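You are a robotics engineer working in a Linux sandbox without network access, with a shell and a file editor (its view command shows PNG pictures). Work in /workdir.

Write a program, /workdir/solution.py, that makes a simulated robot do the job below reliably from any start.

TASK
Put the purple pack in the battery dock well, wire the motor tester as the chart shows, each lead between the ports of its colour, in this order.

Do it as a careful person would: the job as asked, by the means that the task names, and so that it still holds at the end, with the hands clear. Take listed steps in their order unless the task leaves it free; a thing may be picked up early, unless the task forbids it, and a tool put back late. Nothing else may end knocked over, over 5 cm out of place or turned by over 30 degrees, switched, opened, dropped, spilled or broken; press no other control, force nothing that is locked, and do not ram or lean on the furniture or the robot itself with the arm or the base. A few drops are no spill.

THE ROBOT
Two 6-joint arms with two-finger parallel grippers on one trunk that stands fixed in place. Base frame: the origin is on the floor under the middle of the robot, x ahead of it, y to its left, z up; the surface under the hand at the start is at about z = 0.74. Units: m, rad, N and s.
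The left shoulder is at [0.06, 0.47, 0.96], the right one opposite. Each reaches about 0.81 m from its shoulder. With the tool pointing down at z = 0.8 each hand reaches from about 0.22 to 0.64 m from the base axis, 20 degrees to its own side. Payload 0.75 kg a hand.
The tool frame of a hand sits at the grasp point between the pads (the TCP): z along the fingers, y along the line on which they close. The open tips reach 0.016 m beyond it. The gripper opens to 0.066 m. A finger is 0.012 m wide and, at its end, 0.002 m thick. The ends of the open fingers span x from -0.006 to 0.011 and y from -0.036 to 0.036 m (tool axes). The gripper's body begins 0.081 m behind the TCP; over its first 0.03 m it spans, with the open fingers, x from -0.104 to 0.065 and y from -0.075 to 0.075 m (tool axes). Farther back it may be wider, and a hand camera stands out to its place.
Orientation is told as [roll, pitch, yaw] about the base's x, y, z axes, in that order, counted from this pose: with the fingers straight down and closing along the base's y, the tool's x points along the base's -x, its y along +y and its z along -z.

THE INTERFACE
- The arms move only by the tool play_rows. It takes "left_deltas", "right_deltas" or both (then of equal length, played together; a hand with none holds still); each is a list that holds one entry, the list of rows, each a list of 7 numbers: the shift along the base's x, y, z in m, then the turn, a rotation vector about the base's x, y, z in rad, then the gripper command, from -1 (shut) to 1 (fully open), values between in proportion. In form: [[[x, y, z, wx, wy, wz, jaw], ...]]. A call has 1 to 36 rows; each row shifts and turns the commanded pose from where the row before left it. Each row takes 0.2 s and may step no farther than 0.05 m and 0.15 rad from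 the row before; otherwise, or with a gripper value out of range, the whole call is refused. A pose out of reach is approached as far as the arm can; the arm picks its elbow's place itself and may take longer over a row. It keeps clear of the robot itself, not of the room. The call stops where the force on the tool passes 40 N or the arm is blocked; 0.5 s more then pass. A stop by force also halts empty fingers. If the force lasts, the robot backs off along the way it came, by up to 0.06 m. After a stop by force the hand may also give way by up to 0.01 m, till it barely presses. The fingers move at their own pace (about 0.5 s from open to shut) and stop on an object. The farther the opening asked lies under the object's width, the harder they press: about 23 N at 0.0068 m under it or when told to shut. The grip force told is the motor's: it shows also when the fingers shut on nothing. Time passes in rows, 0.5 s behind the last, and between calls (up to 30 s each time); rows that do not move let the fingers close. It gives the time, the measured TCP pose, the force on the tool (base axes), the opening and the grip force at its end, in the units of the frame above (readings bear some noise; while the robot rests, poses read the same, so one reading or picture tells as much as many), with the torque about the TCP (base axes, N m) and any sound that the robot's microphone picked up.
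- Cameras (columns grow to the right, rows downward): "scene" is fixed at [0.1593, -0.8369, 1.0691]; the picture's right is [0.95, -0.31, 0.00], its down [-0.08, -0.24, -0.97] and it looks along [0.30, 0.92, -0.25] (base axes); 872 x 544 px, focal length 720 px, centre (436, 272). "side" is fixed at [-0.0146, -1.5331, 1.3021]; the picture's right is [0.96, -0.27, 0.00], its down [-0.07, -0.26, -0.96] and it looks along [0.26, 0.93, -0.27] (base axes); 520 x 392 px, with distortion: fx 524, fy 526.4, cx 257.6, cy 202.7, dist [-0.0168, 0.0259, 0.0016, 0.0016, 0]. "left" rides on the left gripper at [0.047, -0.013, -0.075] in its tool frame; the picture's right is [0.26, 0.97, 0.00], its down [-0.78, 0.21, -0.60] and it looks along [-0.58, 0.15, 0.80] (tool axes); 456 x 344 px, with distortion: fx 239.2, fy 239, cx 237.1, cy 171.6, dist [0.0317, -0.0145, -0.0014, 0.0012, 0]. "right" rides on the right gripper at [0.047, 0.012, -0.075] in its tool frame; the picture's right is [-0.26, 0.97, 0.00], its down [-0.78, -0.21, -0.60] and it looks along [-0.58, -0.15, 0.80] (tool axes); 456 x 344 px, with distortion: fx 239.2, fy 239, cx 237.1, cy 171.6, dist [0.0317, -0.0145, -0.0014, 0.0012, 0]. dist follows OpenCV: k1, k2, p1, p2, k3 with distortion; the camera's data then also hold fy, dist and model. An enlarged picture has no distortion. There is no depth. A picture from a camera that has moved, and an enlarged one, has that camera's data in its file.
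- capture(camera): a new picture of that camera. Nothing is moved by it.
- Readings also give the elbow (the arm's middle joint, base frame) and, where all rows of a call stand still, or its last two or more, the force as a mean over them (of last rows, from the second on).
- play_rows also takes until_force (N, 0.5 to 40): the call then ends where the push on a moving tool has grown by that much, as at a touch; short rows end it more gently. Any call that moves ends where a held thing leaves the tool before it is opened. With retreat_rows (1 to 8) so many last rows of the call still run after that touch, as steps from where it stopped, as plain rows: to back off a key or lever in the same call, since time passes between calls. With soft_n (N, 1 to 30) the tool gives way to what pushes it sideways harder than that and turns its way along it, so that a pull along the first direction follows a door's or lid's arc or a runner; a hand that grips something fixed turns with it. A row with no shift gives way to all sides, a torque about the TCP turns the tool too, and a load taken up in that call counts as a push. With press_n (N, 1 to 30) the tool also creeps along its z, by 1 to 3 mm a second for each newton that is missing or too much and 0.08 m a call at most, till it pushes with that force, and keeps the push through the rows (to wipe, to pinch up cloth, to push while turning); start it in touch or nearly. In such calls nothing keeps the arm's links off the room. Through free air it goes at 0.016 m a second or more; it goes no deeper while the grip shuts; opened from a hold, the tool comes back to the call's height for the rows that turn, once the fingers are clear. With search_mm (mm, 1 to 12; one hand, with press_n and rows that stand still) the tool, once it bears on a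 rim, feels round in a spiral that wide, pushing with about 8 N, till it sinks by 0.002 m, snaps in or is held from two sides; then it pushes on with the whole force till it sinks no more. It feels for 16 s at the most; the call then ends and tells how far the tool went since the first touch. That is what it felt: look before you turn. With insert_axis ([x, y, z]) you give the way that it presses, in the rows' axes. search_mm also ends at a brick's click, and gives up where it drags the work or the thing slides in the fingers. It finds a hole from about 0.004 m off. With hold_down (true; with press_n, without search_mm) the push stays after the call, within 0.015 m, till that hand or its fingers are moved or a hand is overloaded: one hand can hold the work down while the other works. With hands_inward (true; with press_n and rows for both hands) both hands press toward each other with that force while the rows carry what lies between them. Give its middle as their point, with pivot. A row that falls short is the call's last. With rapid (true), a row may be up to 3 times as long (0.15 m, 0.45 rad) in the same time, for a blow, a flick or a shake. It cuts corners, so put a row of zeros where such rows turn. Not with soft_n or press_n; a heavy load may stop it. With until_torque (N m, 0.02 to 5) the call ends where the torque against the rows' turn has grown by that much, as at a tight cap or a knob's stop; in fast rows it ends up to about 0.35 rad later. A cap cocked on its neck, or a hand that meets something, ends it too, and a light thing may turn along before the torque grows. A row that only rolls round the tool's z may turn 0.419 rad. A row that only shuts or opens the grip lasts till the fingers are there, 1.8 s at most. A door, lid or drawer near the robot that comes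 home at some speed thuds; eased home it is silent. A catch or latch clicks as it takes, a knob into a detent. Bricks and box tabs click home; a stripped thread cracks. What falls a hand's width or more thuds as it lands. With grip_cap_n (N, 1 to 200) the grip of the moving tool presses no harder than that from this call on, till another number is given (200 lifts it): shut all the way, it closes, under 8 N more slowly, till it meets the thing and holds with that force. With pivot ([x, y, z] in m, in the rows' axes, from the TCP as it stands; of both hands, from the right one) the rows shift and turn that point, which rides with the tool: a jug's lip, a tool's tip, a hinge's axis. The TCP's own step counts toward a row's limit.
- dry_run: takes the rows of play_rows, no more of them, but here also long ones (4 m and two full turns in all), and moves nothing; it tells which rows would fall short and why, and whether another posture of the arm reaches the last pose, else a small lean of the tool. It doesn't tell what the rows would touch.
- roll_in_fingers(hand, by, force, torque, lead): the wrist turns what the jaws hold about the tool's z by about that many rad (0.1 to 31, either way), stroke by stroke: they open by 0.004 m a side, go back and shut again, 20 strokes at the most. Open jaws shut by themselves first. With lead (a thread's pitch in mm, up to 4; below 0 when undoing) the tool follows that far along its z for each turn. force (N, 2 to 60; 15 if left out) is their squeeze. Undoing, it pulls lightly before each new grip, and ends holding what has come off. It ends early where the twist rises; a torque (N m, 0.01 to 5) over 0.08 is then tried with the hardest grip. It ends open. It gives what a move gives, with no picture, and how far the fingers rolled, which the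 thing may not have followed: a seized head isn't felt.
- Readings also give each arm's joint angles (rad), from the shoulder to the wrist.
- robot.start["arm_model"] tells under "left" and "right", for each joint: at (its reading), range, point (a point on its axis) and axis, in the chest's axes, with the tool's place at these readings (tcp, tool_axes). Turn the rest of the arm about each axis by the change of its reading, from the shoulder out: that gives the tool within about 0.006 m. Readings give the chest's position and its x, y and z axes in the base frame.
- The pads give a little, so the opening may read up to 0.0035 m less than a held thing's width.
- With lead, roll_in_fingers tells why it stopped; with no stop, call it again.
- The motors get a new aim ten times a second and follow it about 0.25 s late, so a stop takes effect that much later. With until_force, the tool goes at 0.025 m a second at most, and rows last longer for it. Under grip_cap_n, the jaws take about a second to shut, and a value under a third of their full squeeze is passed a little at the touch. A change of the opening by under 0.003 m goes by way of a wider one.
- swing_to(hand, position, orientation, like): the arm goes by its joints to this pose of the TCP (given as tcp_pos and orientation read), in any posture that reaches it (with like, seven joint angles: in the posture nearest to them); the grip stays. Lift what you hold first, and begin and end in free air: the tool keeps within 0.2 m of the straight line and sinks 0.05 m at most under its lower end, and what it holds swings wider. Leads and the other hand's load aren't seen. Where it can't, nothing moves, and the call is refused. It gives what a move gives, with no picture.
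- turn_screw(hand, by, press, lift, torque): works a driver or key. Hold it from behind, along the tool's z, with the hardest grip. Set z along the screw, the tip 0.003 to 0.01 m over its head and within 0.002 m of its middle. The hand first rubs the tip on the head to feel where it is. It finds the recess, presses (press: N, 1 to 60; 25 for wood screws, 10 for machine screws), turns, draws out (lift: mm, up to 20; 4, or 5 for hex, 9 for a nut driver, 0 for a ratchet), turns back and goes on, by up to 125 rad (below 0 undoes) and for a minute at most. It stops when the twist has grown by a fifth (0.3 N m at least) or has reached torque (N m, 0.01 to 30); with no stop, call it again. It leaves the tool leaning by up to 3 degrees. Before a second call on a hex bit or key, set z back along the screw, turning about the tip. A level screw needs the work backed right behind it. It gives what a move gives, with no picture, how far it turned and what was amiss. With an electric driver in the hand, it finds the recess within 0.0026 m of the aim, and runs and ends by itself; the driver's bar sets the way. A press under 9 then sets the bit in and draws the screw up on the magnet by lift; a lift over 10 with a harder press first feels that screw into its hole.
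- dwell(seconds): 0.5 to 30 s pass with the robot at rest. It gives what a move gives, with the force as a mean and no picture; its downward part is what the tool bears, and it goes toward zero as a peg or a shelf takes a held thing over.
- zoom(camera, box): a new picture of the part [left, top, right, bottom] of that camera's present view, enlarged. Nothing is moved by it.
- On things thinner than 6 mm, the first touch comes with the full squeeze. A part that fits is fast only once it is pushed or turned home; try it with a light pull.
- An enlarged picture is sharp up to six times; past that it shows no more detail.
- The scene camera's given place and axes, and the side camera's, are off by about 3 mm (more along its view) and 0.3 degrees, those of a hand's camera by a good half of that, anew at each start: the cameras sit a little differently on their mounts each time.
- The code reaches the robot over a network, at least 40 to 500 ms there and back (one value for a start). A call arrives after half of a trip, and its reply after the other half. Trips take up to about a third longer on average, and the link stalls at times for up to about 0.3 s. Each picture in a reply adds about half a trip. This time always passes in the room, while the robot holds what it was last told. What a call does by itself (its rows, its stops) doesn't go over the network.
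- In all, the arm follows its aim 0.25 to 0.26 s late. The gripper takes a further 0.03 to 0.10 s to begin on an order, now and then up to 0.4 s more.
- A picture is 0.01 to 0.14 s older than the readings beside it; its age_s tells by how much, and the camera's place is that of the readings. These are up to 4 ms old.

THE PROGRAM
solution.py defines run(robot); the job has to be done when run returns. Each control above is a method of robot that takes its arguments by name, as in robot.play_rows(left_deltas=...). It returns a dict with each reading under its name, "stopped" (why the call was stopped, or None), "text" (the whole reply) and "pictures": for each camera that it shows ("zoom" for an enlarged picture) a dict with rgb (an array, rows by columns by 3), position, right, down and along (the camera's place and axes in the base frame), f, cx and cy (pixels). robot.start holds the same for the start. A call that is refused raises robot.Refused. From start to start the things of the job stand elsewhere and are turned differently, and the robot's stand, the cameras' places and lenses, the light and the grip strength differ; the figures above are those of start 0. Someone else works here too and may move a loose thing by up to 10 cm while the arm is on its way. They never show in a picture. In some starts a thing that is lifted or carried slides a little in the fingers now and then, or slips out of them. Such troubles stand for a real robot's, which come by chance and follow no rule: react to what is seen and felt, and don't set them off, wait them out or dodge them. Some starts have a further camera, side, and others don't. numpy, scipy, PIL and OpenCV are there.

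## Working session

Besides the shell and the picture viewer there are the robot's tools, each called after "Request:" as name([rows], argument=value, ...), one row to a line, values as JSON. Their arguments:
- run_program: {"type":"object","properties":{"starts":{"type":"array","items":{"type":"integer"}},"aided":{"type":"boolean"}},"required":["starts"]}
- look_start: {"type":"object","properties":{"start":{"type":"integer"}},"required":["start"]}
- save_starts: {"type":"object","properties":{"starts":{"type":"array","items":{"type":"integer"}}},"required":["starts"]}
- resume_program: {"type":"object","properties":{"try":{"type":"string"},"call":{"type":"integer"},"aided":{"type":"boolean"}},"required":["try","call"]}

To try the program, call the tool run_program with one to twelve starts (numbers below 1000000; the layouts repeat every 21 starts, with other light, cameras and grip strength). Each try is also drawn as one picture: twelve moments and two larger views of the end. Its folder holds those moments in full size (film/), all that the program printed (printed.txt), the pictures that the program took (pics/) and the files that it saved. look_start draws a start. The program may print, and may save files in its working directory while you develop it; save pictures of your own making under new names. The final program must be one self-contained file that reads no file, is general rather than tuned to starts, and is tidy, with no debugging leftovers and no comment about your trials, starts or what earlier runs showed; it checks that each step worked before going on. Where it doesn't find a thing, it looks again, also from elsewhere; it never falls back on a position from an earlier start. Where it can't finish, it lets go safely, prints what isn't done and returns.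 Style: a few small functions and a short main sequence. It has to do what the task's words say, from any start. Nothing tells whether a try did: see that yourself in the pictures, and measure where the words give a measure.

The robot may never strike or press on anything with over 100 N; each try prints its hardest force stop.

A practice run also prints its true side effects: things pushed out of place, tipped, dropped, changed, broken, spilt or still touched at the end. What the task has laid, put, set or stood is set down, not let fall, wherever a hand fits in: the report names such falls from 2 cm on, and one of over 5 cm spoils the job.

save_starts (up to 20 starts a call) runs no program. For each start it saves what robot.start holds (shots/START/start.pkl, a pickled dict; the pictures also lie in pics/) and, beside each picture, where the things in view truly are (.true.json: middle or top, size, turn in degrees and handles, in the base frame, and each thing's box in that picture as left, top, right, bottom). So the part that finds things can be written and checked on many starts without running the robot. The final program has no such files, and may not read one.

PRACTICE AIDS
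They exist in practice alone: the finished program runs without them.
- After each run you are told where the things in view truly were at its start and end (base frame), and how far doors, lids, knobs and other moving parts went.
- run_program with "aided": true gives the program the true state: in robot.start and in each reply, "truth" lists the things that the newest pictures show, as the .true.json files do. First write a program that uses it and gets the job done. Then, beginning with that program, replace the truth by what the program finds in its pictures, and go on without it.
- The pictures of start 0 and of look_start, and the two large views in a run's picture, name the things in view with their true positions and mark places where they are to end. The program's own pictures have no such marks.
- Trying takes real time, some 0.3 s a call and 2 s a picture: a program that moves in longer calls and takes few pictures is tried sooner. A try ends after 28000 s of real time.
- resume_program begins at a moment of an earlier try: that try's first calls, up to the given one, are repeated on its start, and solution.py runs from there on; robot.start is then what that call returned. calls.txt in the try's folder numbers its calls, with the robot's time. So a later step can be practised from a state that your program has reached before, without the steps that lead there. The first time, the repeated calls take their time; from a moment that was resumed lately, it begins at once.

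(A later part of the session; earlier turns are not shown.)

View /workdir/v/a.png

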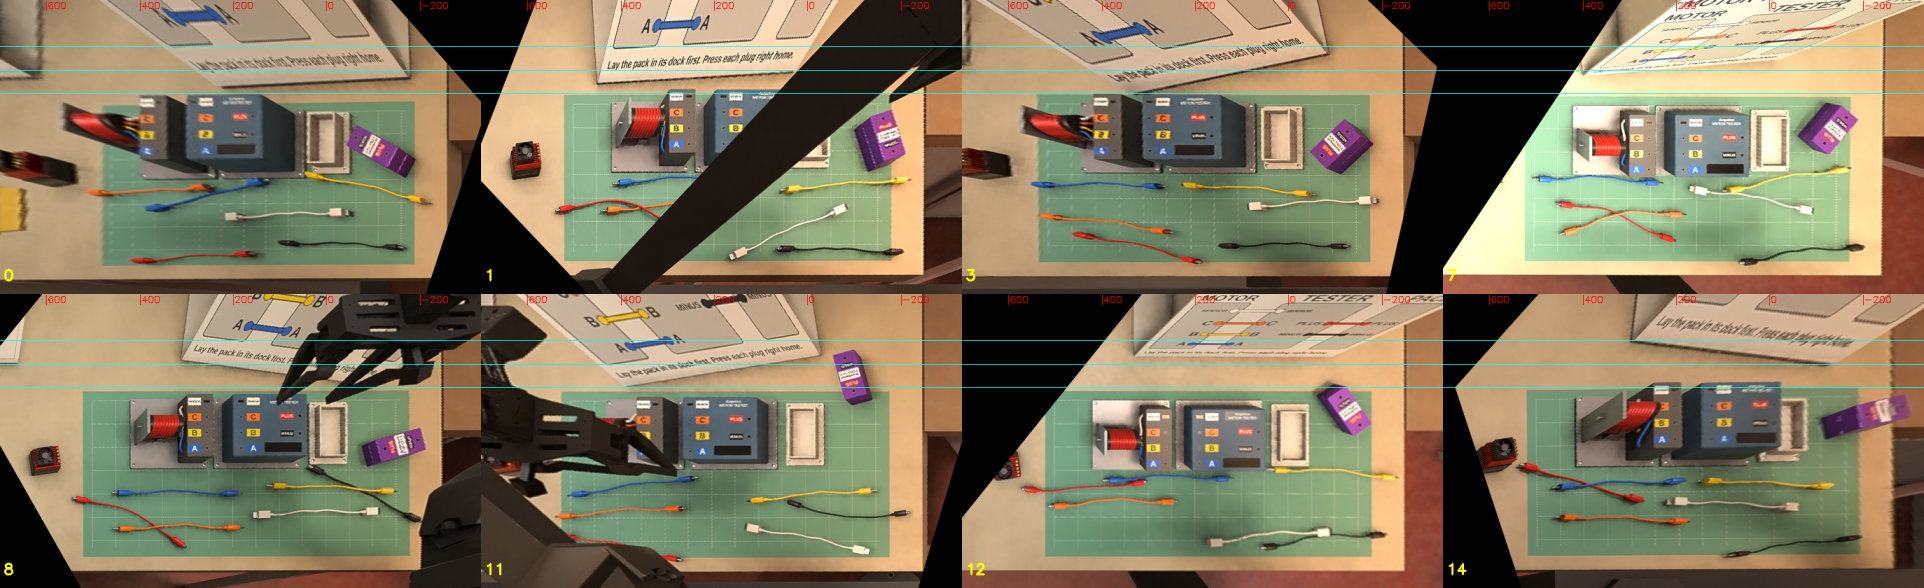

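```bash
cd /workdir; ls; ls src runs dev; cat mk.sh; cat src/a_geo.py src/b_bench.py
```

```text
dev
last.sh
mk.sh
mont.py
pics
pm.py
runs
shots
solution.py
src
start0
v
dev:
ba.py
base.py
common.py
common_old.py
core.py
core_old.py
e1.py
e2.py
e3.py
e4.py
e5.py
e6.py
e7.py
e8.py
e9.py
jl.py
kin.py
loc.py
stiff.py
stiff2.py
t_bench.py
ut.py
views.pkl

runs:
002_start0
003_start12
003_start8
004_start20
005_start0
006_start0
007_start0
008_start0
009_start0
010_start0
011_start0
012_start21
012_start23
012_start26
012_start28
012_start29
012_start33
012_start35
012_start38

src:
a_geo.py
b_bench.py
c_plug.py
d_arm.py
lib.py
t_find.py
t_held.py
t_shape.py
tools.py
x1.py
z_dev.py
cd /workdir/src; cat [a-h]_*.py > lib.py; cat lib.py z_dev.py $1.py > ../solution.py
"""Lays the battery pack in its dock and wires the motor tester.

Everything is worked out in the bench frame: its origin is the middle of the dock
on the table, and its axes are those of the robot's base. The hand cameras are
located against a model of the bench, which also calibrates the arms as they go.
"""
import copy
import itertools
from dataclasses import dataclass, field

import cv2
import numpy as np
from scipy.spatial.transform import Rotation

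MM = 1e-3
TABLE = 0.74
X, Y, UP = np.eye(3)


class Setback(Exception):
    """A step did not work; the caller may look again and retry."""


# ---------------------------------------------------------------- geometry

def mm(*values):
    return np.array(values, float) * MM


def unit(v):
    return v / (np.linalg.norm(v, axis=-1, keepdims=True) + 1e-12)


def rot(vector):
    return Rotation.from_rotvec(vector).as_matrix()


def rotvec(R):
    return Rotation.from_matrix(R).as_rotvec()


def rot_y(a):
    c, s = np.cos(a), np.sin(a)
    return np.array([[c, 0, s], [0, 1.0, 0], [-s, 0, c]])


def rot_z(a):
    c, s = np.cos(a), np.sin(a)
    return np.array([[c, -s, 0], [s, c, 0], [0, 0, 1.0]])


FINGERS_DOWN = np.diag([-1.0, 1, -1])


def tool(heading, lean, roll=0):
    """Tool axes, from degrees. The camera faces the heading; leaning points the fingers that way."""
    return Rotation.from_euler("xyz", [roll, -lean, heading], degrees=True).as_matrix() @ FINGERS_DOWN


def frame(axis, across):
    """Axes with z along `axis` and y as near to `across` as can be."""
    x = unit(np.cross(across, axis))
    return np.stack([x, np.cross(axis, x), axis], -1)


UPPER_ARM, FOREARM, HAND, KINK = 0.30594, 0.3, 0.1997, 0.1974


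def shoulder(side):
    return np.array([0.06, -0.47 * side, 0.96])


def forward(q, side):
    """Tool pose in the base frame; side is -1 for the left arm and 1 for the right."""
    waist = rot_z(side * q[0])
    fore = waist @ rot_y(q[1] + q[2])
    R = fore @ rot_z(side * q[3]) @ rot_y(q[4]) @ rot_z(side * q[5])
    upper = (waist @ rot_y(q[1] + KINK))[:, 2]
    return shoulder(side) + UPPER_ARM * upper + FOREARM * fore[:, 2] + HAND * R[:, 2], R


def inverse(p, R, side):
    wrist = p - HAND * R[:, 2] - shoulder(side)
    d = np.linalg.norm(wrist)
    if not 0.1 < d < UPPER_ARM + FOREARM - 1e-4:
        return None
    azimuth, polar = np.arctan2(wrist[1], wrist[0]), np.arccos(wrist[2] / d)
    upper = polar - np.arccos((UPPER_ARM**2 + d * d - FOREARM**2) / (2 * UPPER_ARM * d))
    fore = polar + np.arccos((FOREARM**2 + d * d - UPPER_ARM**2) / (2 * FOREARM * d))
    W = (rot_z(azimuth) @ rot_y(fore)).T @ R
    return np.array([side * azimuth, upper - KINK, fore - upper + KINK, side * np.arctan2(W[1, 2], W[0, 2]),
                     np.arccos(np.clip(W[2, 2], -1, 1)), side * np.arctan2(W[2, 1], -W[2, 0])])


def difference(a, b):
    """The shift and turn that lead from pose b to pose a."""
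    return np.r_[a[0] - b[0], rotvec(a[1] @ b[1].T)]


def jacobian(pose_of, x):
    here = pose_of(x)
    return np.array([difference(pose_of(x + step), here) for step in np.eye(len(x)) * 1e-6]).T / 1e-6


# ---------------------------------------------------------------- the bench

PAINT = dict(mat=(100, 135, 105), table=(195, 160, 118), tester=(78, 93, 102), motor=(103, 91, 83),
             dock=(224, 195, 162), ring=(165, 152, 140), purple=(110, 45, 135), white=(250, 240, 220),
             orange=(243, 118, 35), yellow=(237, 195, 39), blue=(46, 92, 170), red=(205, 40, 30),
             black=(32, 26, 22))
TOP = 34 * MM
PORT_ROW = dict(white=48, orange=16, yellow=-16, blue=-48)
SUPPLY_ROW = dict(red=18, black=-18)
MAT = mm(-261.9, 92.8, -177.6, 521.9)
SOLIDS = mm((-63, 63, 78, 229, 0, 33.5), (-63, 63, 268, 322, 0, 33.5), (-25, 25, 322, 405, 0, 48),
            (-75, 75, 66, 241, 0, 3.5), (-75, 75, 256, 419, 0, 3.5), (-66, 66, -41, 41, 0, 3.5),
            (-54, 54, -29, 29, 0, 16))


def edge(a, b, left, right, count, ridge=False):
    """Model rows along a level edge (mm): place, direction, colour step from right to left, ridge flag."""
    a, b = mm(*a), mm(*b)
    step = np.log(np.add(PAINT[left], 25.0) / np.add(PAINT[right], 25.0))
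    return [[*(a + (b - a) * t), *unit(b - a), *step, ridge] for t in (np.arange(count) + 0.5) / count]


def rectangle(x, y, z, dx, dy, inner, outer, counts, cut=1.5):
    corners = np.array([(x - dx, y - dy, z), (x + dx, y - dy, z), (x + dx, y + dy, z), (x - dx, y + dy, z)])
    rows = []
    for k, (a, b) in enumerate(zip(corners, np.roll(corners, -1, 0))):
        rows += edge(a + cut * unit(b - a), b - cut * unit(b - a), inner, outer, counts[k % 2])
    return rows


def hole(x, y, z, radius):
    rows = []
    for a in np.arange(8) * np.pi / 4:
        rim, tangent = (x, y, z) + radius * rot_z(a)[:, 0], 0.1 * rot_z(a)[:, 1]
        rows += edge(rim - tangent, rim + tangent, "black", "ring", 1)
    return rows


def bench_model():
    """The mat with its grid, the coloured labels with their ports, the display and the dock."""
    rows = rectangle(-84.55, 172.15, 0, 177.35, 349.75, "mat", "table", (24, 48))
    for x in np.arange(-227.27, 80, 50):
        rows += edge((x, -155, 0), (x, 500, 0), "white", "mat", 80, ridge=True)
    for y in np.arange(-147.95, 510, 50):
        rows += edge((-240, y, 0), (70, y, 0), "white", "mat", 40, ridge=True)
    for colour, x in PORT_ROW.items():
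        for box, label, port in (("tester", 187.1, 212), ("motor", 307.2, 282)):
            rows += rectangle(x, label, 34, 7.6, 13.1, colour, box, (4, 6))
            slot = rectangle(x, port, 34, 2.55, 6.4, "black", "ring", (1, 3), 0.5)
            rows += slot if colour == "white" else hole(x, port, 34, 2.05)
    for colour, x in SUPPLY_ROW.items():
        rows += rectangle(x, 118.05, 34, 6.5, 14.05, colour, "tester", (4, 6)) + hole(x, 92, 34, 3.05)
    rows += rectangle(-46, 126.1, 34, 9.9, 38, "black", "tester", (4, 14))
    rows += rectangle(0, 0, 3.4, 66, 40, "dock", "mat", (20, 12), 3)
    return np.array(rows)


BENCH = bench_model()


def hidden(points, eye, solids):
    """Which points lie behind one of the boxes, seen from the eye."""
    sight = eye - points
    sight[np.abs(sight) < 1e-9] = 1e-9
    blocked = np.zeros(len(points), bool)
    for box in solids:
        t = np.stack([(box[0::2] - points) / sight, (box[1::2] - points) / sight])
        enter, leave = t.min(0).max(1), t.max(0).min(1)
        blocked |= (leave > np.maximum(enter, 1e-4)) & (enter < 1)
    return blocked


# ---------------------------------------------------------------- locating a camera

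class View:
    """A picture with its camera's pose p, R (columns: right, down, along)."""

    def __init__(self, picture):
        self.rgb, self.f = picture["rgb"], picture["f"]
        self.centre = np.array([picture["cx"], picture["cy"]]) - 0.5
        self.p = np.array(picture["position"], float)
        self.R = Rotation.from_matrix(np.array([picture[k] for k in ("right", "down", "along")]).T).as_matrix()
        self.smooth = cv2.GaussianBlur(self.rgb.astype(np.float32), (0, 0), 0.8)
        self.log = np.log(self.smooth + 25)
        self.free = np.ones(self.rgb.shape[:2], np.float32)

    def within(self, p, R):
        """The same view, told in the frame that has the pose p, R."""
        other = copy.copy(self)
        other.p, other.R = R.T @ (self.p - p), R.T @ self.R
        return other

    def pixel(self, points):
        q = (points - self.p) @ self.R
        return self.centre + self.f * q[..., :2] / np.maximum(q[..., 2:], 1e-4)

    def ray(self, pixels):
        return np.insert((pixels - self.centre) / self.f, 2, 1, -1) @ self.R.T

    def shows(self, points):
        return sample(self.free, self.pixel(points), cv2.BORDER_CONSTANT) > 0.99

    def gradient(self, points, normals):
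        """How many pixels each point moves along its normal in the picture, per metre of shift."""
        depth = (points - self.p) @ self.R[:, 2:]
        off_centre = (normals * (self.pixel(points) - self.centre)).sum(1)
        return np.c_[normals * self.f, -off_centre] / depth @ self.R.T


def sample(image, pixels, border=cv2.BORDER_REPLICATE):
    flat = np.clip(pixels.reshape(-1, 2), -9, 9999).astype(np.float32)
    grid = np.resize(flat, (len(flat) // 512 + 1, 512, 2))
    values = cv2.remap(image, grid, None, cv2.INTER_LINEAR, borderMode=border)
    return values.reshape(-1, *image.shape[2:])[:len(flat)].reshape(*pixels.shape[:-1], *image.shape[2:])


def across(image, pixels, normals, reach):
    """A function that gives the colour profiles along the normals, shifted by up to four pixels."""
    line = pixels[:, None] + normals[:, None] * np.arange(-reach - 4, reach + 5)[:, None]
    tangent = normals[:, None, ::-1] * [-1, 1]
    profile = sum(sample(image, line + side * tangent) for side in (-1.5, 0, 1.5)) / 3
    return lambda shift: profile[:, 4 + shift:profile.shape[1] - 4 + shift]


def edge_responses(view, model, solids, reach):
    """For each visible model point: the match along its normal, its raw strength and the pose Jacobian."""
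    model = model[view.shows(model[:, :3])]
    model = model[~hidden(model[:, :3], view.p, solids)]
    points, direction, step, is_ridge = model[:, :3], model[:, 3:6], model[:, None, 6:9], model[:, 9:] > 0
    pixels = view.pixel(points)
    normals = unit(view.pixel(points + direction * 1e-4) - pixels)[:, ::-1] * [-1, 1]
    scale = (normals * (view.pixel(points + np.cross(UP, direction) * 1e-4) - pixels)).sum(1) * 10
    normals *= np.sign(scale)[:, None]
    at = across(view.log, pixels, normals, reach)
    along = ((at(1) - at(-1)) * unit(step)).sum(2)
    alike = np.clip((unit(at(2) - at(-2)) * unit(step)).sum(2), 0, 1)
    edges = np.tanh(2.5 * along / np.linalg.norm(step, axis=2)) * alike**4
    width = np.clip(np.round(np.abs(scale) / 2 - 0.2), 0, 2).astype(int)[:, None, None]
    a, b = np.choose(width, [at(2), at(3), at(4)]), np.choose(width, [at(-2), at(-3), at(-4)])
    crest = (at(0) - (a + b) / 2)[..., 0]
    on_mat = np.minimum(a[..., 1] - a[..., 0], b[..., 1] - b[..., 0]) > 0
    ridges = np.tanh(12 * (crest - 0.35 * np.abs(a - b)[..., 0])) * on_mat
    g = view.gradient(points, normals)
    match = np.clip(np.where(is_ridge, ridges, edges), 0, 1)
    return match, np.where(is_ridge, crest, along), -np.c_[g, np.cross(points - view.p, g)], is_ridge


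def nearest_peaks(match, raw):
    """The offset in pixels of the best nearby peak of each profile, and its weight."""
    reach = match.shape[1] // 2
    offsets, rows = np.arange(-reach, reach + 1), np.arange(len(match))
    peaks = match * (raw >= np.roll(raw, 1, 1)) * (raw >= np.roll(raw, -1, 1)) * (np.abs(offsets) < reach)
    j = np.clip((peaks / (1 + (offsets / reach)**2)).argmax(1), 1, 2 * reach - 1)
    a, b, c = raw[rows, j - 1], raw[rows, j], raw[rows, j + 1]
    return offsets[j] + np.clip(0.5 * (a - c) / np.minimum(a - 2 * b + c, -1e-6), -0.5, 0.5), peaks[rows, j]


def robust_step(J, offsets, weights, error, information, reach):
    """The pose step that fits the edge offsets, outliers aside: step, final weights and information."""
    step = np.zeros(J.shape[1])
    for scale in (reach / 2, reach / 4, 0.6):
        w = weights / (1 + ((offsets - J @ step) / scale)**2)**2
        H = (J.T * w) @ J + information
        step = np.linalg.solve(H, J.T @ (w * offsets) - information @ error)
    return step, w, H


def polish_camera(view, model, solids, prior, information):
    for reach in (6, 4, 3, 3):
        match, raw, J, _ = edge_responses(view, model, solids, reach)
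        error = difference((view.p, view.R), prior)
        step, w, H = robust_step(J, *nearest_peaks(match, raw), error, information, reach)
        view.p, view.R = view.p + step[:3], rot(step[3:]) @ view.R
    return w.sum() - error @ information @ error / 2, view.p, view.R, np.linalg.inv(H)


def locate(view, model, solids, covariance, tries=4):
    """Searches the camera pose at which the model's edges fit: score, p, R and covariance."""
    view, rng = copy.copy(view), np.random.default_rng(0)
    prior, spread = (view.p, view.R), np.linalg.cholesky(covariance)
    J = edge_responses(view, model, solids, 1)[2]
    if len(J) < 20:
        return 0, *prior, covariance
    reach = int(np.clip(3 * np.median(np.linalg.norm(J @ spread, axis=1)), 6, 90))
    match, _, J, is_ridge = edge_responses(view, model, solids, reach)
    some = rng.permutation(len(J))[:500]
    match, J = (match * (2 - is_ridge))[some].astype(np.float32), J[some] @ spread

    def score(guesses, blur):
        soft = cv2.GaussianBlur(match, (2 * int(3 * blur) + 1, 1), blur)
        soft = np.pad(soft - soft.mean(1)[:, None], ((0, 0), (1, 1)))
        j = np.clip(np.rint(guesses @ J.T).astype(int) + reach + 1, 0, 2 * reach + 2)
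        return soft[np.arange(len(J)), j].sum(-1) * blur - (guesses**2).sum(-1) / 2

    guesses, blur = rng.normal(size=(4000, 6)) * 1.2, max(reach / 14, 1)
    guesses = guesses[np.argsort(-score(guesses, blur))[:24]]
    for k in range(6):
        guesses, scores = climb(guesses, lambda g: score(g, max(blur * 0.8**(k + 1), 1)), 0.35 * 0.7**k, rng)
    fits, tried = [], []
    for guess in guesses[np.argsort(-scores)]:
        if len(tried) < tries and all(np.abs(J @ (guess - other)).mean() > 3 for other in tried):
            tried.append(guess)
            view.p, view.R = prior[0] + (spread @ guess)[:3], rot((spread @ guess)[3:]) @ prior[1]
            fits.append(polish_camera(view, model, solids, prior, np.linalg.inv(covariance)))
    return max(fits, key=lambda fit: fit[0])


def climb(guesses, score, step, rng, count=60):
    """Moves each guess to the best of its random neighbours."""
    near = guesses[:, None] + rng.normal(size=(len(guesses), count, guesses.shape[1])) * step
    near[:, 0] = guesses
    scores = score(near)
    return near[np.arange(len(near)), scores.argmax(1)], scores.max(1)


def greenness(rgb):
    r, g, b = np.log(rgb.astype(np.float32) + 10).transpose(2, 0, 1)
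    return np.clip((g - np.maximum(r, b - 0.05) - 0.02) / 0.08, 0, 1)


def find_bench(picture):
    """The bench frame's origin in the base frame, from a picture that shows the mat, and the fit's score."""
    view, cell = View(picture), 4 * MM
    floor = np.stack(np.meshgrid(np.arange(0, 0.9, cell), np.arange(-0.7, 0.9, cell), TABLE, indexing="ij"), -1)[:, :, 0]
    green = (sample(greenness(view.rgb), view.pixel(floor)) - 0.15) * view.shows(floor)
    size = np.round((MAT[1::2] - MAT[0::2]) / cell).astype(int)
    cover = cv2.boxFilter(green, -1, (size[1], size[0]), normalize=False, borderType=cv2.BORDER_CONSTANT)
    origin = floor.reshape(-1, 3)[cover.argmax()] - np.r_[(MAT[1::2] + MAT[0::2]) / 2, 0]
    spread = np.diag([0.015, 0.02, 0.004, 0.006, 0.006, 0.006])
    score, eye, _, _ = locate(view.within(origin, np.eye(3)), BENCH, SOLIDS, spread**2, 6)
    return view.p - eye, score
```

```bash
cd /workdir; cat src/c_plug.py src/d_arm.py
```

```text
# ---------------------------------------------------------------- seeing plugs

HUES = dict(orange=-45, yellow=-83, blue=128, red=-4, purple=53)
FRONT, REAR, TAIL = 14 * MM, -10 * MM, -19 * MM


def rings(power, *sections):
    """The vertices of a convex part, from its sections (z, half thickness, half width) in mm."""
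    a = np.arange(24) * np.pi / 12
    x, y = (np.sign(c) * np.abs(c)**power for c in (np.cos(a), np.sin(a)))
    return np.concatenate([np.c_[x * s[1], y * s[-1], np.full(24, s[0])] for s in sections]) * MM


RELIEF = rings(1, (-10, 3.75), (-19, 2.35))
ROUND = rings(1, (14, 5.3), (13.4, 5.9), (-9.1, 5.9), (-10, 5))
FLAT = rings(0.27, (14, 4.4, 7.6), (13.6, 4.8, 8), (-9.1, 4.8, 8), (-10, 3.9, 7.1))
JACK = ROUND, RELIEF, rings(1, (14, 1.75), (25.9, 1.75), (27.9, 0.7))
BARREL = ROUND, RELIEF, rings(1, (14, 2.75), (21.8, 2.75), (23, 1.5))
USB = FLAT, RELIEF, rings(0.15, (14, 2.25, 6), (21.5, 2.25, 6), (23, 1, 5))
SHAPES = dict(white=USB, orange=JACK, yellow=JACK, blue=JACK, red=BARREL, black=BARREL)


@dataclass
class Plug:
    """A plug's pose: p lies on its axis in the body, z points to the pin, y along the body's width."""
    colour: str
    p: np.ndarray
    R: np.ndarray
    score: float = 0

    @property
    def axis(self):
        return self.R[:, 2]

    @property
    def keyed(self):
        return SHAPES[self.colour] is USB

    @property
    def size(self):
        """The body's half thickness and half width, and how far the pin's tip is from p."""
        body, _, pin = SHAPES[self.colour]
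        return body[:, 0].max(), body[:, 1].max(), pin[:, 2].max()

    @property
    def tip(self):
        return self.p + self.axis * self.size[2]


def ramp(x, low, high):
    return np.clip((x - low) / (high - low), 0, 1)


def tints(view):
    """Saturation, hue and brightness of each pixel, with the mat as the white balance."""
    log = np.log(view.rgb.astype(np.float32) + 10)
    mat = log[(greenness(view.rgb) > 0.7) & (view.free > 0)]
    log -= np.median(mat, 0) if len(mat) > 500 else np.log([132, 164, 130])
    chroma = (log[..., 0] - log[..., 1] - 0.26) + 1j * (log[..., 2] - log[..., 1] - 0.14)
    return np.abs(chroma), np.angle(chroma, deg=True), log.mean(2)


def likeness(view, colour):
    saturation, hue, light = tints(view)
    if colour == "white":
        return ramp(saturation, 0.2, 0.1) * ramp(light, -0.5, 0.5)
    if colour == "black":
        return ramp(saturation, 0.45, 0.3) * ramp(light, -0.4, -1.1)
    least = 0.3 if colour in ("orange", "blue") else 0.2
    return ramp(saturation, least, least + 0.2) * ramp(np.abs(hue - HUES[colour]), 24, 14)


def corners(box):
    return np.array(list(itertools.product(box[0:2], box[2:4], box[4:6])))


def colour_map(view, colour, lookalikes):
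    """Two layers: how like the colour each pixel is, and whether the pixel counts."""
    counts = view.free.copy()
    for points in lookalikes:
        if ((points - view.p) @ view.R[:, 2]).min() > 0.01:
            cv2.fillConvexPoly(counts, cv2.convexHull(np.int32(view.pixel(points))), 0)
    return np.dstack([likeness(view, colour) * counts, counts]).astype(np.float32)


def template(colour):
    """Groups of points (along, sideways): the body and the tail, then four that lie outside the plug."""
    wide = SHAPES[colour] is USB
    side = 10.5 if wide else 8.5
    groups = [itertools.product((-8, -3, 2, 7, 12), (-3.8, 0, 3.8)), [(z, 0) for z in (-13, -16, -20, -24)],
              [(z, side) for z in (-7, -1, 5, 11)], [(z, -side) for z in (-7, -1, 5, 11)],
              [(-15, -6.5), (-15, 6.5), (-22, -5.5), (-22, 5.5)], [(26 if wide else 17.5, y) for y in (-4.5, -3, 3, 4.5)]]
    groups = [list(group) for group in groups]
    return np.concatenate(groups) * MM, np.repeat(np.eye(6), [len(group) for group in groups], 0)


def direction(azimuth, dip):
    return np.stack([np.cos(azimuth) * np.cos(dip), np.sin(azimuth) * np.cos(dip), -np.sin(dip)], -1)


def ground(points, solids):
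    """The height of what lies under each point."""
    x, y = points[..., :1], points[..., 1:2]
    inside = (x > solids[:, 0]) & (x < solids[:, 1]) & (y > solids[:, 2]) & (y < solids[:, 3])
    return (inside * solids[:, 5]).max(-1)


def template_score(guesses, colour, views, maps, solids):
    """Rates guesses (x, y, z, azimuth, dip) by their colours in the views, and by whether they could rest so."""
    points, groups = template(colour)
    flat = guesses.reshape(-1, 5)
    p, axis, total = flat[:, :3], direction(flat[:, 3], flat[:, 4]), 0
    for view, layers in zip(views, maps):
        side = unit(np.cross(axis, p - view.p))
        places = p[:, None] + axis[:, None] * points[:, :1] + side[:, None] * points[:, 1:]
        values = sample(layers, view.pixel(places), cv2.BORDER_CONSTANT)
        sums, counts = values[..., 0] @ groups, values[..., 1] @ groups
        mean = (sums + 0.1) / (counts + 0.3)
        fit = 0.75 * mean[:, 0] + 0.25 * mean[:, 1] - 0.35 * mean[:, 2:].max(1) - 0.65 * mean[:, 2:].mean(1)
        total += (fit - 0.25) * (counts[:, 0] / groups[:, 0].sum())**3 * ~hidden(p, view.p, solids)
    ends = p[:, None] + axis[:, None] * [[REAR], [FRONT], [22 * MM]]
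    air = (ends[..., 2] - ground(ends, solids) - mm(5, 5, 1)).min(1)
    total -= 0.08 * ramp(air, 0, 0.03) + ramp(air, -0.001, -0.008) + 0.06 * np.abs(flat[:, 4])
    return total.reshape(guesses.shape[:-1])


def blobs(view, layers, count=10):
    """Rays to the patches that are as thick as a plug's body."""
    radius = 4 * MM * view.f / view.p[2]
    core, halo = (cv2.GaussianBlur(layers[..., 0], (0, 0), radius * k) for k in (0.7, 2.5))
    strength = core - 0.8 * halo
    peaks = np.argwhere((strength > 0.1) & (strength == cv2.dilate(strength, np.ones((int(4 * radius) | 1,) * 2))))
    return view.ray(peaks[np.argsort(-strength[tuple(peaks.T)])[:count], ::-1].astype(float))


def find_plugs(views, colour, solids, lookalikes, region):
    """The plugs of this colour that the views show within the region (least and greatest x and y)."""
    maps, rng = [colour_map(view, colour, lookalikes) for view in views], np.random.default_rng(0)
    poses = np.array(list(itertools.product(mm(5.5, 13, 21, 30, 40), np.arange(20) * np.pi / 10, (0, 0.4, 0.8, 1.2))))
    seeds = []

    def score(guesses):
        return template_score(guesses, colour, views, maps, solids)

    for view, layers in zip(views, maps):
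        for ray in blobs(view, layers):
            p = view.p + ray * (poses[:, :1] - view.p[2]) / min(ray[2], -1e-3)
            guesses = np.c_[p, poses[:, 1:]][((p[:, :2] > region[0::2]) & (p[:, :2] < region[1::2])).all(1)]
            if len(guesses):
                seeds += list(guesses[np.argsort(-score(guesses))[:4]])
    if not seeds:
        return []
    guesses = np.array(seeds)
    for k in range(8):
        guesses, scores = climb(guesses, score, np.array([0.003, 0.003, 0.003, 0.2, 0.15]) * 0.78**k, rng)
        guesses, scores = guesses[np.argsort(-scores)], np.sort(scores)[::-1]
        rivals = np.tril(np.linalg.norm(guesses[:, None, :3] - guesses[:, :3], axis=2) < 0.02, -1).sum(1)
        keep = np.flatnonzero(rivals < (6 if k < 7 else 1))[:36]
        guesses, scores = guesses[keep], scores[keep]
    return [Plug(colour, guess[:3], frame(direction(*guess[3:]), rot_z(guess[3])[:, 1]), value / len(views))
            for guess, value in zip(guesses, scores) if value > 0.1]


def outline(view, plug, spacing=1.2 * MM):
    """Points on the plug's silhouette, their outward normals in the picture, and their weights."""
    parts = [plug.p + vertices @ plug.R.T for vertices in SHAPES[plug.colour]]
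    hulls = [part[cv2.convexHull(np.float32(view.pixel(part)), returnPoints=False)[:, 0]] for part in parts]
    polygons = [view.pixel(hull) for hull in hulls]
    sides = [np.roll(polygon, -1, 0) - polygon for polygon in polygons]
    normals = [unit(side)[:, ::-1] * [1, -1] for side in sides]
    pitch, found = spacing * view.f / np.linalg.norm(plug.p - view.p), []
    for k, hull in enumerate(hulls):
        run = np.r_[0, np.cumsum(np.linalg.norm(sides[k], axis=1))]
        where = np.interp(np.arange(pitch / 2, run[-1], pitch), run, np.arange(len(run)))
        i = where.astype(int) % len(hull)
        points = hull[i] + (np.roll(hull, -1, 0) - hull)[i] * (where % 1)[:, None]
        keep = np.ones(len(points), bool)
        for other in {0, 1, 2} - {k}:
            outside = ((view.pixel(points)[:, None] - polygons[other]) * normals[other]).sum(2).max(1)
            keep &= outside > pitch / 4
        found.append(np.c_[points, normals[k][i], np.full(len(i), 0.5 if k == 2 else 1)][keep])
    found = np.concatenate(found)
    return found[:, :3], found[:, 3:5], found[:, 5]


def contrast(view, pixels, normals, reach):
    """How clear a colour step there is along each normal, and its raw strength."""
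    at = across(view.smooth, pixels, normals, reach)
    step, level = at(1) - at(-1), (at(1) + at(-1)) / 2 + 25
    relative = step / level
    clear = np.linalg.norm(relative - 0.6 * relative.mean(2, keepdims=True), axis=2)
    return np.tanh(clear / 0.1), np.linalg.norm(step - 0.6 * step.mean(2, keepdims=True), axis=2)


def polish_plug(plug, views, prior, spread):
    """Fits the silhouette to the edges; `spread` is the prior's, in the plug's own axes."""
    axes = np.kron(np.eye(2), prior.R)
    information = axes @ np.diag(1 / np.square(spread)) @ axes.T
    for reach in (6, 4, 3, 3):
        rows, possible = [], 0
        for view in views:
            points, normals, weights = outline(view, plug)
            offsets, clear = nearest_peaks(*contrast(view, view.pixel(points), normals, reach))
            g, weights = view.gradient(points, normals), weights * view.shows(points)
            rows.append(np.c_[g, np.cross(points - plug.p, g), offsets, clear * weights])
            possible += weights.sum()
        rows, error = np.concatenate(rows), difference((plug.p, plug.R), (prior.p, prior.R))
        step, w, _ = robust_step(rows[:, :6], rows[:, 6], rows[:, 7], error, information, reach)
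        plug = Plug(plug.colour, plug.p + step[:3], rot(step[3:]) @ plug.R)
    plug.score = (w.sum() - error @ information @ error / 2) / (possible + 10)
    return plug


def edge_field(view):
    """How clearly each pixel lies on an edge, as a vector at twice the angle of the edge's normal."""
    steps = [cv2.Sobel(view.log, cv2.CV_32F, *order, ksize=1) for order in ((1, 0), (0, 1))]
    dx, dy = (step - 0.6 * step.mean(2, keepdims=True) for step in steps)
    energy = (dx * dx + dy * dy).sum(2) + 0.06**2
    return np.dstack([(dx * dx - dy * dy).sum(2), 2 * (dx * dy).sum(2)]) * (view.free / energy)[..., None]


def fit_plug(views, expected, spread):
    """The best outline fit near the expected pose; `spread` is its uncertainty in the plug's own axes."""
    rng, fields = np.random.default_rng(0), [edge_field(view) for view in views]
    outlines = [outline(view, expected) for view in views]

    def poses(guesses):
        steps = guesses.reshape(-1, 6) * spread
        return expected.p + steps[:, :3] @ expected.R.T, expected.R @ rot(steps[:, 3:])

    def score(guesses, blur):
        (p, R), total = poses(guesses), 0
        for view, edges, (points, normals, weights) in zip(views, fields, outlines):
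            places = p[:, None] + (points - expected.p) @ expected.R @ R.transpose(0, 2, 1)
            soft = cv2.GaussianBlur(edges, (0, 0), max(blur * view.f / np.linalg.norm(expected.p - view.p), 0.5))
            wanted = np.c_[normals[:, 0]**2 - normals[:, 1]**2, 2 * normals[:, 0] * normals[:, 1]]
            total += np.maximum((sample(soft, view.pixel(places)) * wanted).sum(2), 0) @ weights
        return total.reshape(guesses.shape[:-1]) - (guesses**2).sum(-1) / 4

    guesses = rng.normal(size=(4000, 6))
    guesses = guesses[np.argsort(-score(guesses, 0.4 * MM))[:30]]
    for k in range(7):
        guesses, scores = climb(guesses, lambda g: score(g, 0.35 * MM * 0.8**k), 0.3 * 0.72**k, rng)
    starts = [Plug(expected.colour, p, R) for p, R in zip(*poses(guesses[np.argsort(-scores)[:6]]))]
    return max((polish_plug(start, views, expected, spread) for start in starts), key=lambda fit: fit.score)


# ---------------------------------------------------------------- the arms

LOWEST = np.array([-3.0, -1.7, 0.42, -2.9, 0.2, -3.0])
HIGHEST = np.array([3.0, 1.2, 3.0, 2.9, 2.1, 3.0])
STIFFNESS = np.array([43, 265, 227, 10.4, 37.1, 10.4])
PAD = mm(3.5, 0, 10.4)
FULL_OPENING = 66 * MM
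# A finger's cross sections, from its tip up: z, least x, greatest x and thickness.
FINGER = mm((16.5, -1.5, 8.5, 2), (-20, -22.5, 16, 19), (-38, -29, 26, 30), (-70, -27, 22, 40))


def sag(q):
    """By how much the joints hang below their command."""
    hand, fore = (rot_y(q[1] + q[2]) @ rot_z(q[3]) @ rot_y(q[4]))[0, 2], np.sin(q[1] + q[2])
    return mm(0, -16 * np.sin(q[1] + KINK) - 11.5 * fore - hand, -9 * fore - 2 * hand, 0, 2 * np.cos(q[3]) * hand, 0)


def slack(load):
    """By how much friction makes the joints trail their command."""
    return mm(4.5, 6.4, 8, 3, 3.5, 5) + [0, 0.3, 0, 0, 0, 0] * np.abs(load)


def finger_sections(gap, side):
    return np.array([[(x, side * (gap / 2 + y), z) for x, y in ((x0, 0), (x1, 0), (x1, thick), (x0, thick))]
                     for z, x0, x1, thick in FINGER])


class Arm:
    """One arm, moved in the bench frame.

    `errors` is estimated from the pictures: the six joints' offsets, the camera's shift
    and turn on its mount, and the base's place in the bench frame.
    """

    def __init__(self, robot, name, origin):
        self.robot, self.name, self.side = robot, name, -1 if name == "left" else 1
        self.errors = np.r_[np.zeros(12), -origin]
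        self.covariance = np.diag(np.repeat([0.01, 0.04, 0.0025, 0.003, 0.007], 3)**2)
        self.jaw, self.bias = 1.0, np.zeros(6)
        self.read(robot.start)
        self.load, self.last_seen = sag(self.q), self.q
        self.command = self.q + self.load

    def read(self, reply):
        """Takes the readings over; the tool's pose refines the rounded joint angles."""
        self.reply, self.gap = reply, reply[self.name + "_finger_gap"]
        q = np.delete(reply[self.name + "_joint angles"], 2)
        R = Rotation.from_euler("xyz", reply[self.name + "_orientation"]).as_matrix() @ FINGERS_DOWN
        weight = np.repeat([10, 2.5], 3)
        J = jacobian(self.nominal, q) * weight[:, None]
        miss = difference((np.array(reply[self.name + "_tcp_pos"]), R), self.nominal(q)) * weight
        self.q = q + np.linalg.solve(J.T @ J + np.eye(6), J.T @ miss)

    def nominal(self, q):
        return forward(q, self.side)

    def pose(self, at=PAD, q=None, errors=None):
        """Where the point `at` of the tool truly is, and the tool's axes."""
        errors = self.errors if errors is None else errors
        p, R = self.nominal((self.q if q is None else q) + errors[:6])
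        return p + errors[12:] + R @ at, R

    def solve(self, p, R, at=PAD):
        q = inverse(p - R @ at - self.errors[12:], R, self.side)
        if q is not None and np.all((q - self.errors[:6] > LOWEST) & (q - self.errors[:6] < HIGHEST)):
            return q - self.errors[:6]
        return None

    def look(self, box=(0, 0, 456, 344), calibrate=True):
        """A picture from the hand's camera, placed in the bench frame."""
        view = View(self.robot.zoom(camera=self.name, box=[float(b) for b in box])["pictures"]["zoom"])
        mount = view.within(*self.nominal(self.q))

        def camera(errors):
            p, R = self.pose(mount.p + errors[6:9], errors=errors)
            return p, R @ rot(errors[9:12]) @ mount.R

        for side in (-1, 1):
            sections = finger_sections(self.gap, side)
            for pair in zip(sections, sections[1:]):
                hull = cv2.convexHull(np.int32(mount.pixel(np.concatenate(pair))))
                cv2.fillConvexPoly(view.free, hull, 0)
        view.p, view.R = camera(self.errors)
        view.located = calibrate and self.calibrate(view, jacobian(camera, self.errors))
        view.p, view.R = camera(self.errors)
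        view.tool = self.pose(np.zeros(3))
        return view

    def calibrate(self, view, H):
        """One Kalman step on the errors, from where the bench appears in the view."""
        self.covariance[:6, :6] += np.eye(6) * 0.0012**2 * min(np.abs(self.q - self.last_seen).max(), 1)
        self.last_seen = self.q
        noise = np.diag(np.repeat([0.0003, 0.001], 3)**2)
        S = H @ self.covariance @ H.T + noise
        score, p, R, covariance = locate(view, BENCH, SOLIDS, 2 * S)
        if score < 25:
            return False
        gain = self.covariance @ H.T @ np.linalg.inv(S)
        left = np.linalg.inv(np.linalg.inv(covariance + noise) + np.linalg.inv(S))
        self.errors = self.errors + gain @ difference((p, R), (view.p, view.R))
        self.covariance = self.covariance - gain @ (S - left) @ gain.T
        return True

    def send(self, commands, rest=0, **options):
        """Plays the joint commands as rows; False if the robot stopped short."""
        poses, rows = [self.nominal(q) for q in [self.command, *commands]], []
        for a, b in zip(poses, poses[1:]):
            step = difference(b, a)
            count = int(max(np.linalg.norm(step[:3]) / 0.049, np.linalg.norm(step[3:]) / 0.149)) + 1
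            rows += [[*(step / count).tolist(), self.jaw]] * count
        rows += [[0, 0, 0, 0, 0, 0, self.jaw]] * rest
        for first in range(0, len(rows), 36):
            self.read(self.robot.play_rows(**{self.name + "_deltas": [rows[first:first + 36]]}, **options))
            if self.reply["stopped"]:
                self.command = self.q
                return False
        self.command = [self.command, *commands][-1]
        return True

    def grip(self, opening, **options):
        self.jaw = float(np.clip(2 * opening / FULL_OPENING - 1, -1, 1))
        self.send([], 1, **options)
        return self.gap

    def swing(self, p, R, at=PAD):
        """Goes by the joints, through free air."""
        goal = self.solve(p, R, at)
        if goal is None:
            raise Setback("out of reach")
        self.load, self.bias = sag(goal), np.zeros(6)
        command = goal + self.load + np.sign(goal - self.q) * slack(self.load)
        p, R = self.nominal(command)
        angles = Rotation.from_matrix(R @ FINGERS_DOWN).as_euler("xyz")
        self.read(self.robot.swing_to(hand=self.name, position=p.tolist(), orientation=angles.tolist(),
                                      like=np.insert(command, 2, 0).tolist()))
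        self.command = self.q if self.reply["stopped"] else command

    def path(self, p, R, at=PAD, speed=1.0):
        """Joint angles along the straight line, spinning the tool whichever way the wrist allows."""
        start, before = self.pose(at)
        tilt = unit(np.cross(before[:, 2], R[:, 2])) * np.arccos(np.clip(before[:, 2] @ R[:, 2], -1, 1))
        twist = rotvec((rot(tilt) @ before).T @ R)[2]
        for spin in (twist, twist - 2 * np.pi * np.sign(twist)):
            n = int(max(np.linalg.norm(p - start) / 0.035, np.hypot(np.linalg.norm(tilt), spin) / 0.125) / speed) + 1
            path = [self.q]
            for t in np.r_[0.35, 1:n, n - 0.35, n] / n if n > 1 else [1]:
                q = self.solve(start + (p - start) * t, rot(tilt * t) @ before @ rot_z(spin * t), at)
                if q is None or np.abs(q - path[-1]).max() > 1:
                    break
                path.append(q)
            else:
                return path
        return None

    def follow(self, path, at=PAD, push=0):
        """Leads the joints by their sag and friction, and by what a downward push (N) takes."""
        lag, commands = self.command - path[0] - self.load - self.bias, []
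        for a, b in zip(path, path[1:]):
            self.load = sag(b)
            if push:
                self.load = self.load - push * jacobian(lambda q: self.pose(at, q), b)[2] / STIFFNESS
            lead = np.sign(b - a) * slack(self.load)
            lag = np.where(np.abs(b - a) > 1e-5, np.where(lag * lead < 0, 0.8 * lead, lead), lag)
            commands.append(b + self.load + self.bias + lag)
        arrived = self.send(commands)
        if arrived and not push:
            lag, band, way = self.command - self.q - self.load - self.bias, slack(self.load), self.q - path[0]
            moved = (np.abs(way) > 1e-3) & (way * (path[-1] - path[-2]) > 0)
            excess = lag - np.where(moved, np.sign(way) * band, np.clip(lag, -band, band))
            self.bias = np.clip(self.bias + [0.7, 0.7, 0.7, 0, 0, 0] * excess, -0.008, 0.008)
        return arrived

    def line(self, p, R, at=PAD, speed=1.0):
        path = self.path(p, R, at, speed)
        if path is None:
            raise Setback("no straight way")
        if not self.follow(path, at):
            raise Setback("the hand met something")

    def nudge(self, p, R, at=PAD, push=0):
        """A small step toward the pose, by those joints that have a real part in it."""
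        weight, moving = np.repeat([1, 0.04], 3), np.ones(6)
        J = jacobian(lambda q: self.pose(at, q), self.q) * weight[:, None]
        miss = difference((p, R), self.pose(at)) * weight
        for _ in range(2):
            step = np.linalg.solve((J * moving).T @ (J * moving) + np.eye(6) * 0.015**2, (J * moving).T @ miss)
            moving = np.abs(step) > 8e-4
        self.follow([self.q, self.q + step * moving], at, push)

    def settle(self, p, R, at=PAD, tolerance=0.6 * MM, tries=4):
        for _ in range(tries):
            if np.linalg.norm((self.pose(at)[0] - p) * [1, 1, 0.6]) > tolerance:
                self.nudge(p, R, at)

    def aim(self, target, distance, heading, lean):
        """Swings to where the camera sees the target just beyond the fingertips, leaning as the reach needs."""
        at = np.array([-0.2 * distance, 0, distance])
        away = unit((target - shoulder(self.side) - self.errors[12:]) * [1, 1, 0])
        for extra, spin in itertools.product(np.radians(range(0, 50, 8)), (0, 20, -20, 45, -45)):
            R = rot(np.cross(away, UP) * extra) @ tool(heading + spin, lean)
            q = self.solve(target, R, at)
            if q is not None and q[2] > 0.6 and q[4] > 0.3:
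                return self.swing(target, R, at)
        raise Setback("no view of the place")

    def park(self):
        self.swing(np.array([0.27, -0.36 * self.side, 1.08]) + self.errors[12:], tool(0, 0))
```

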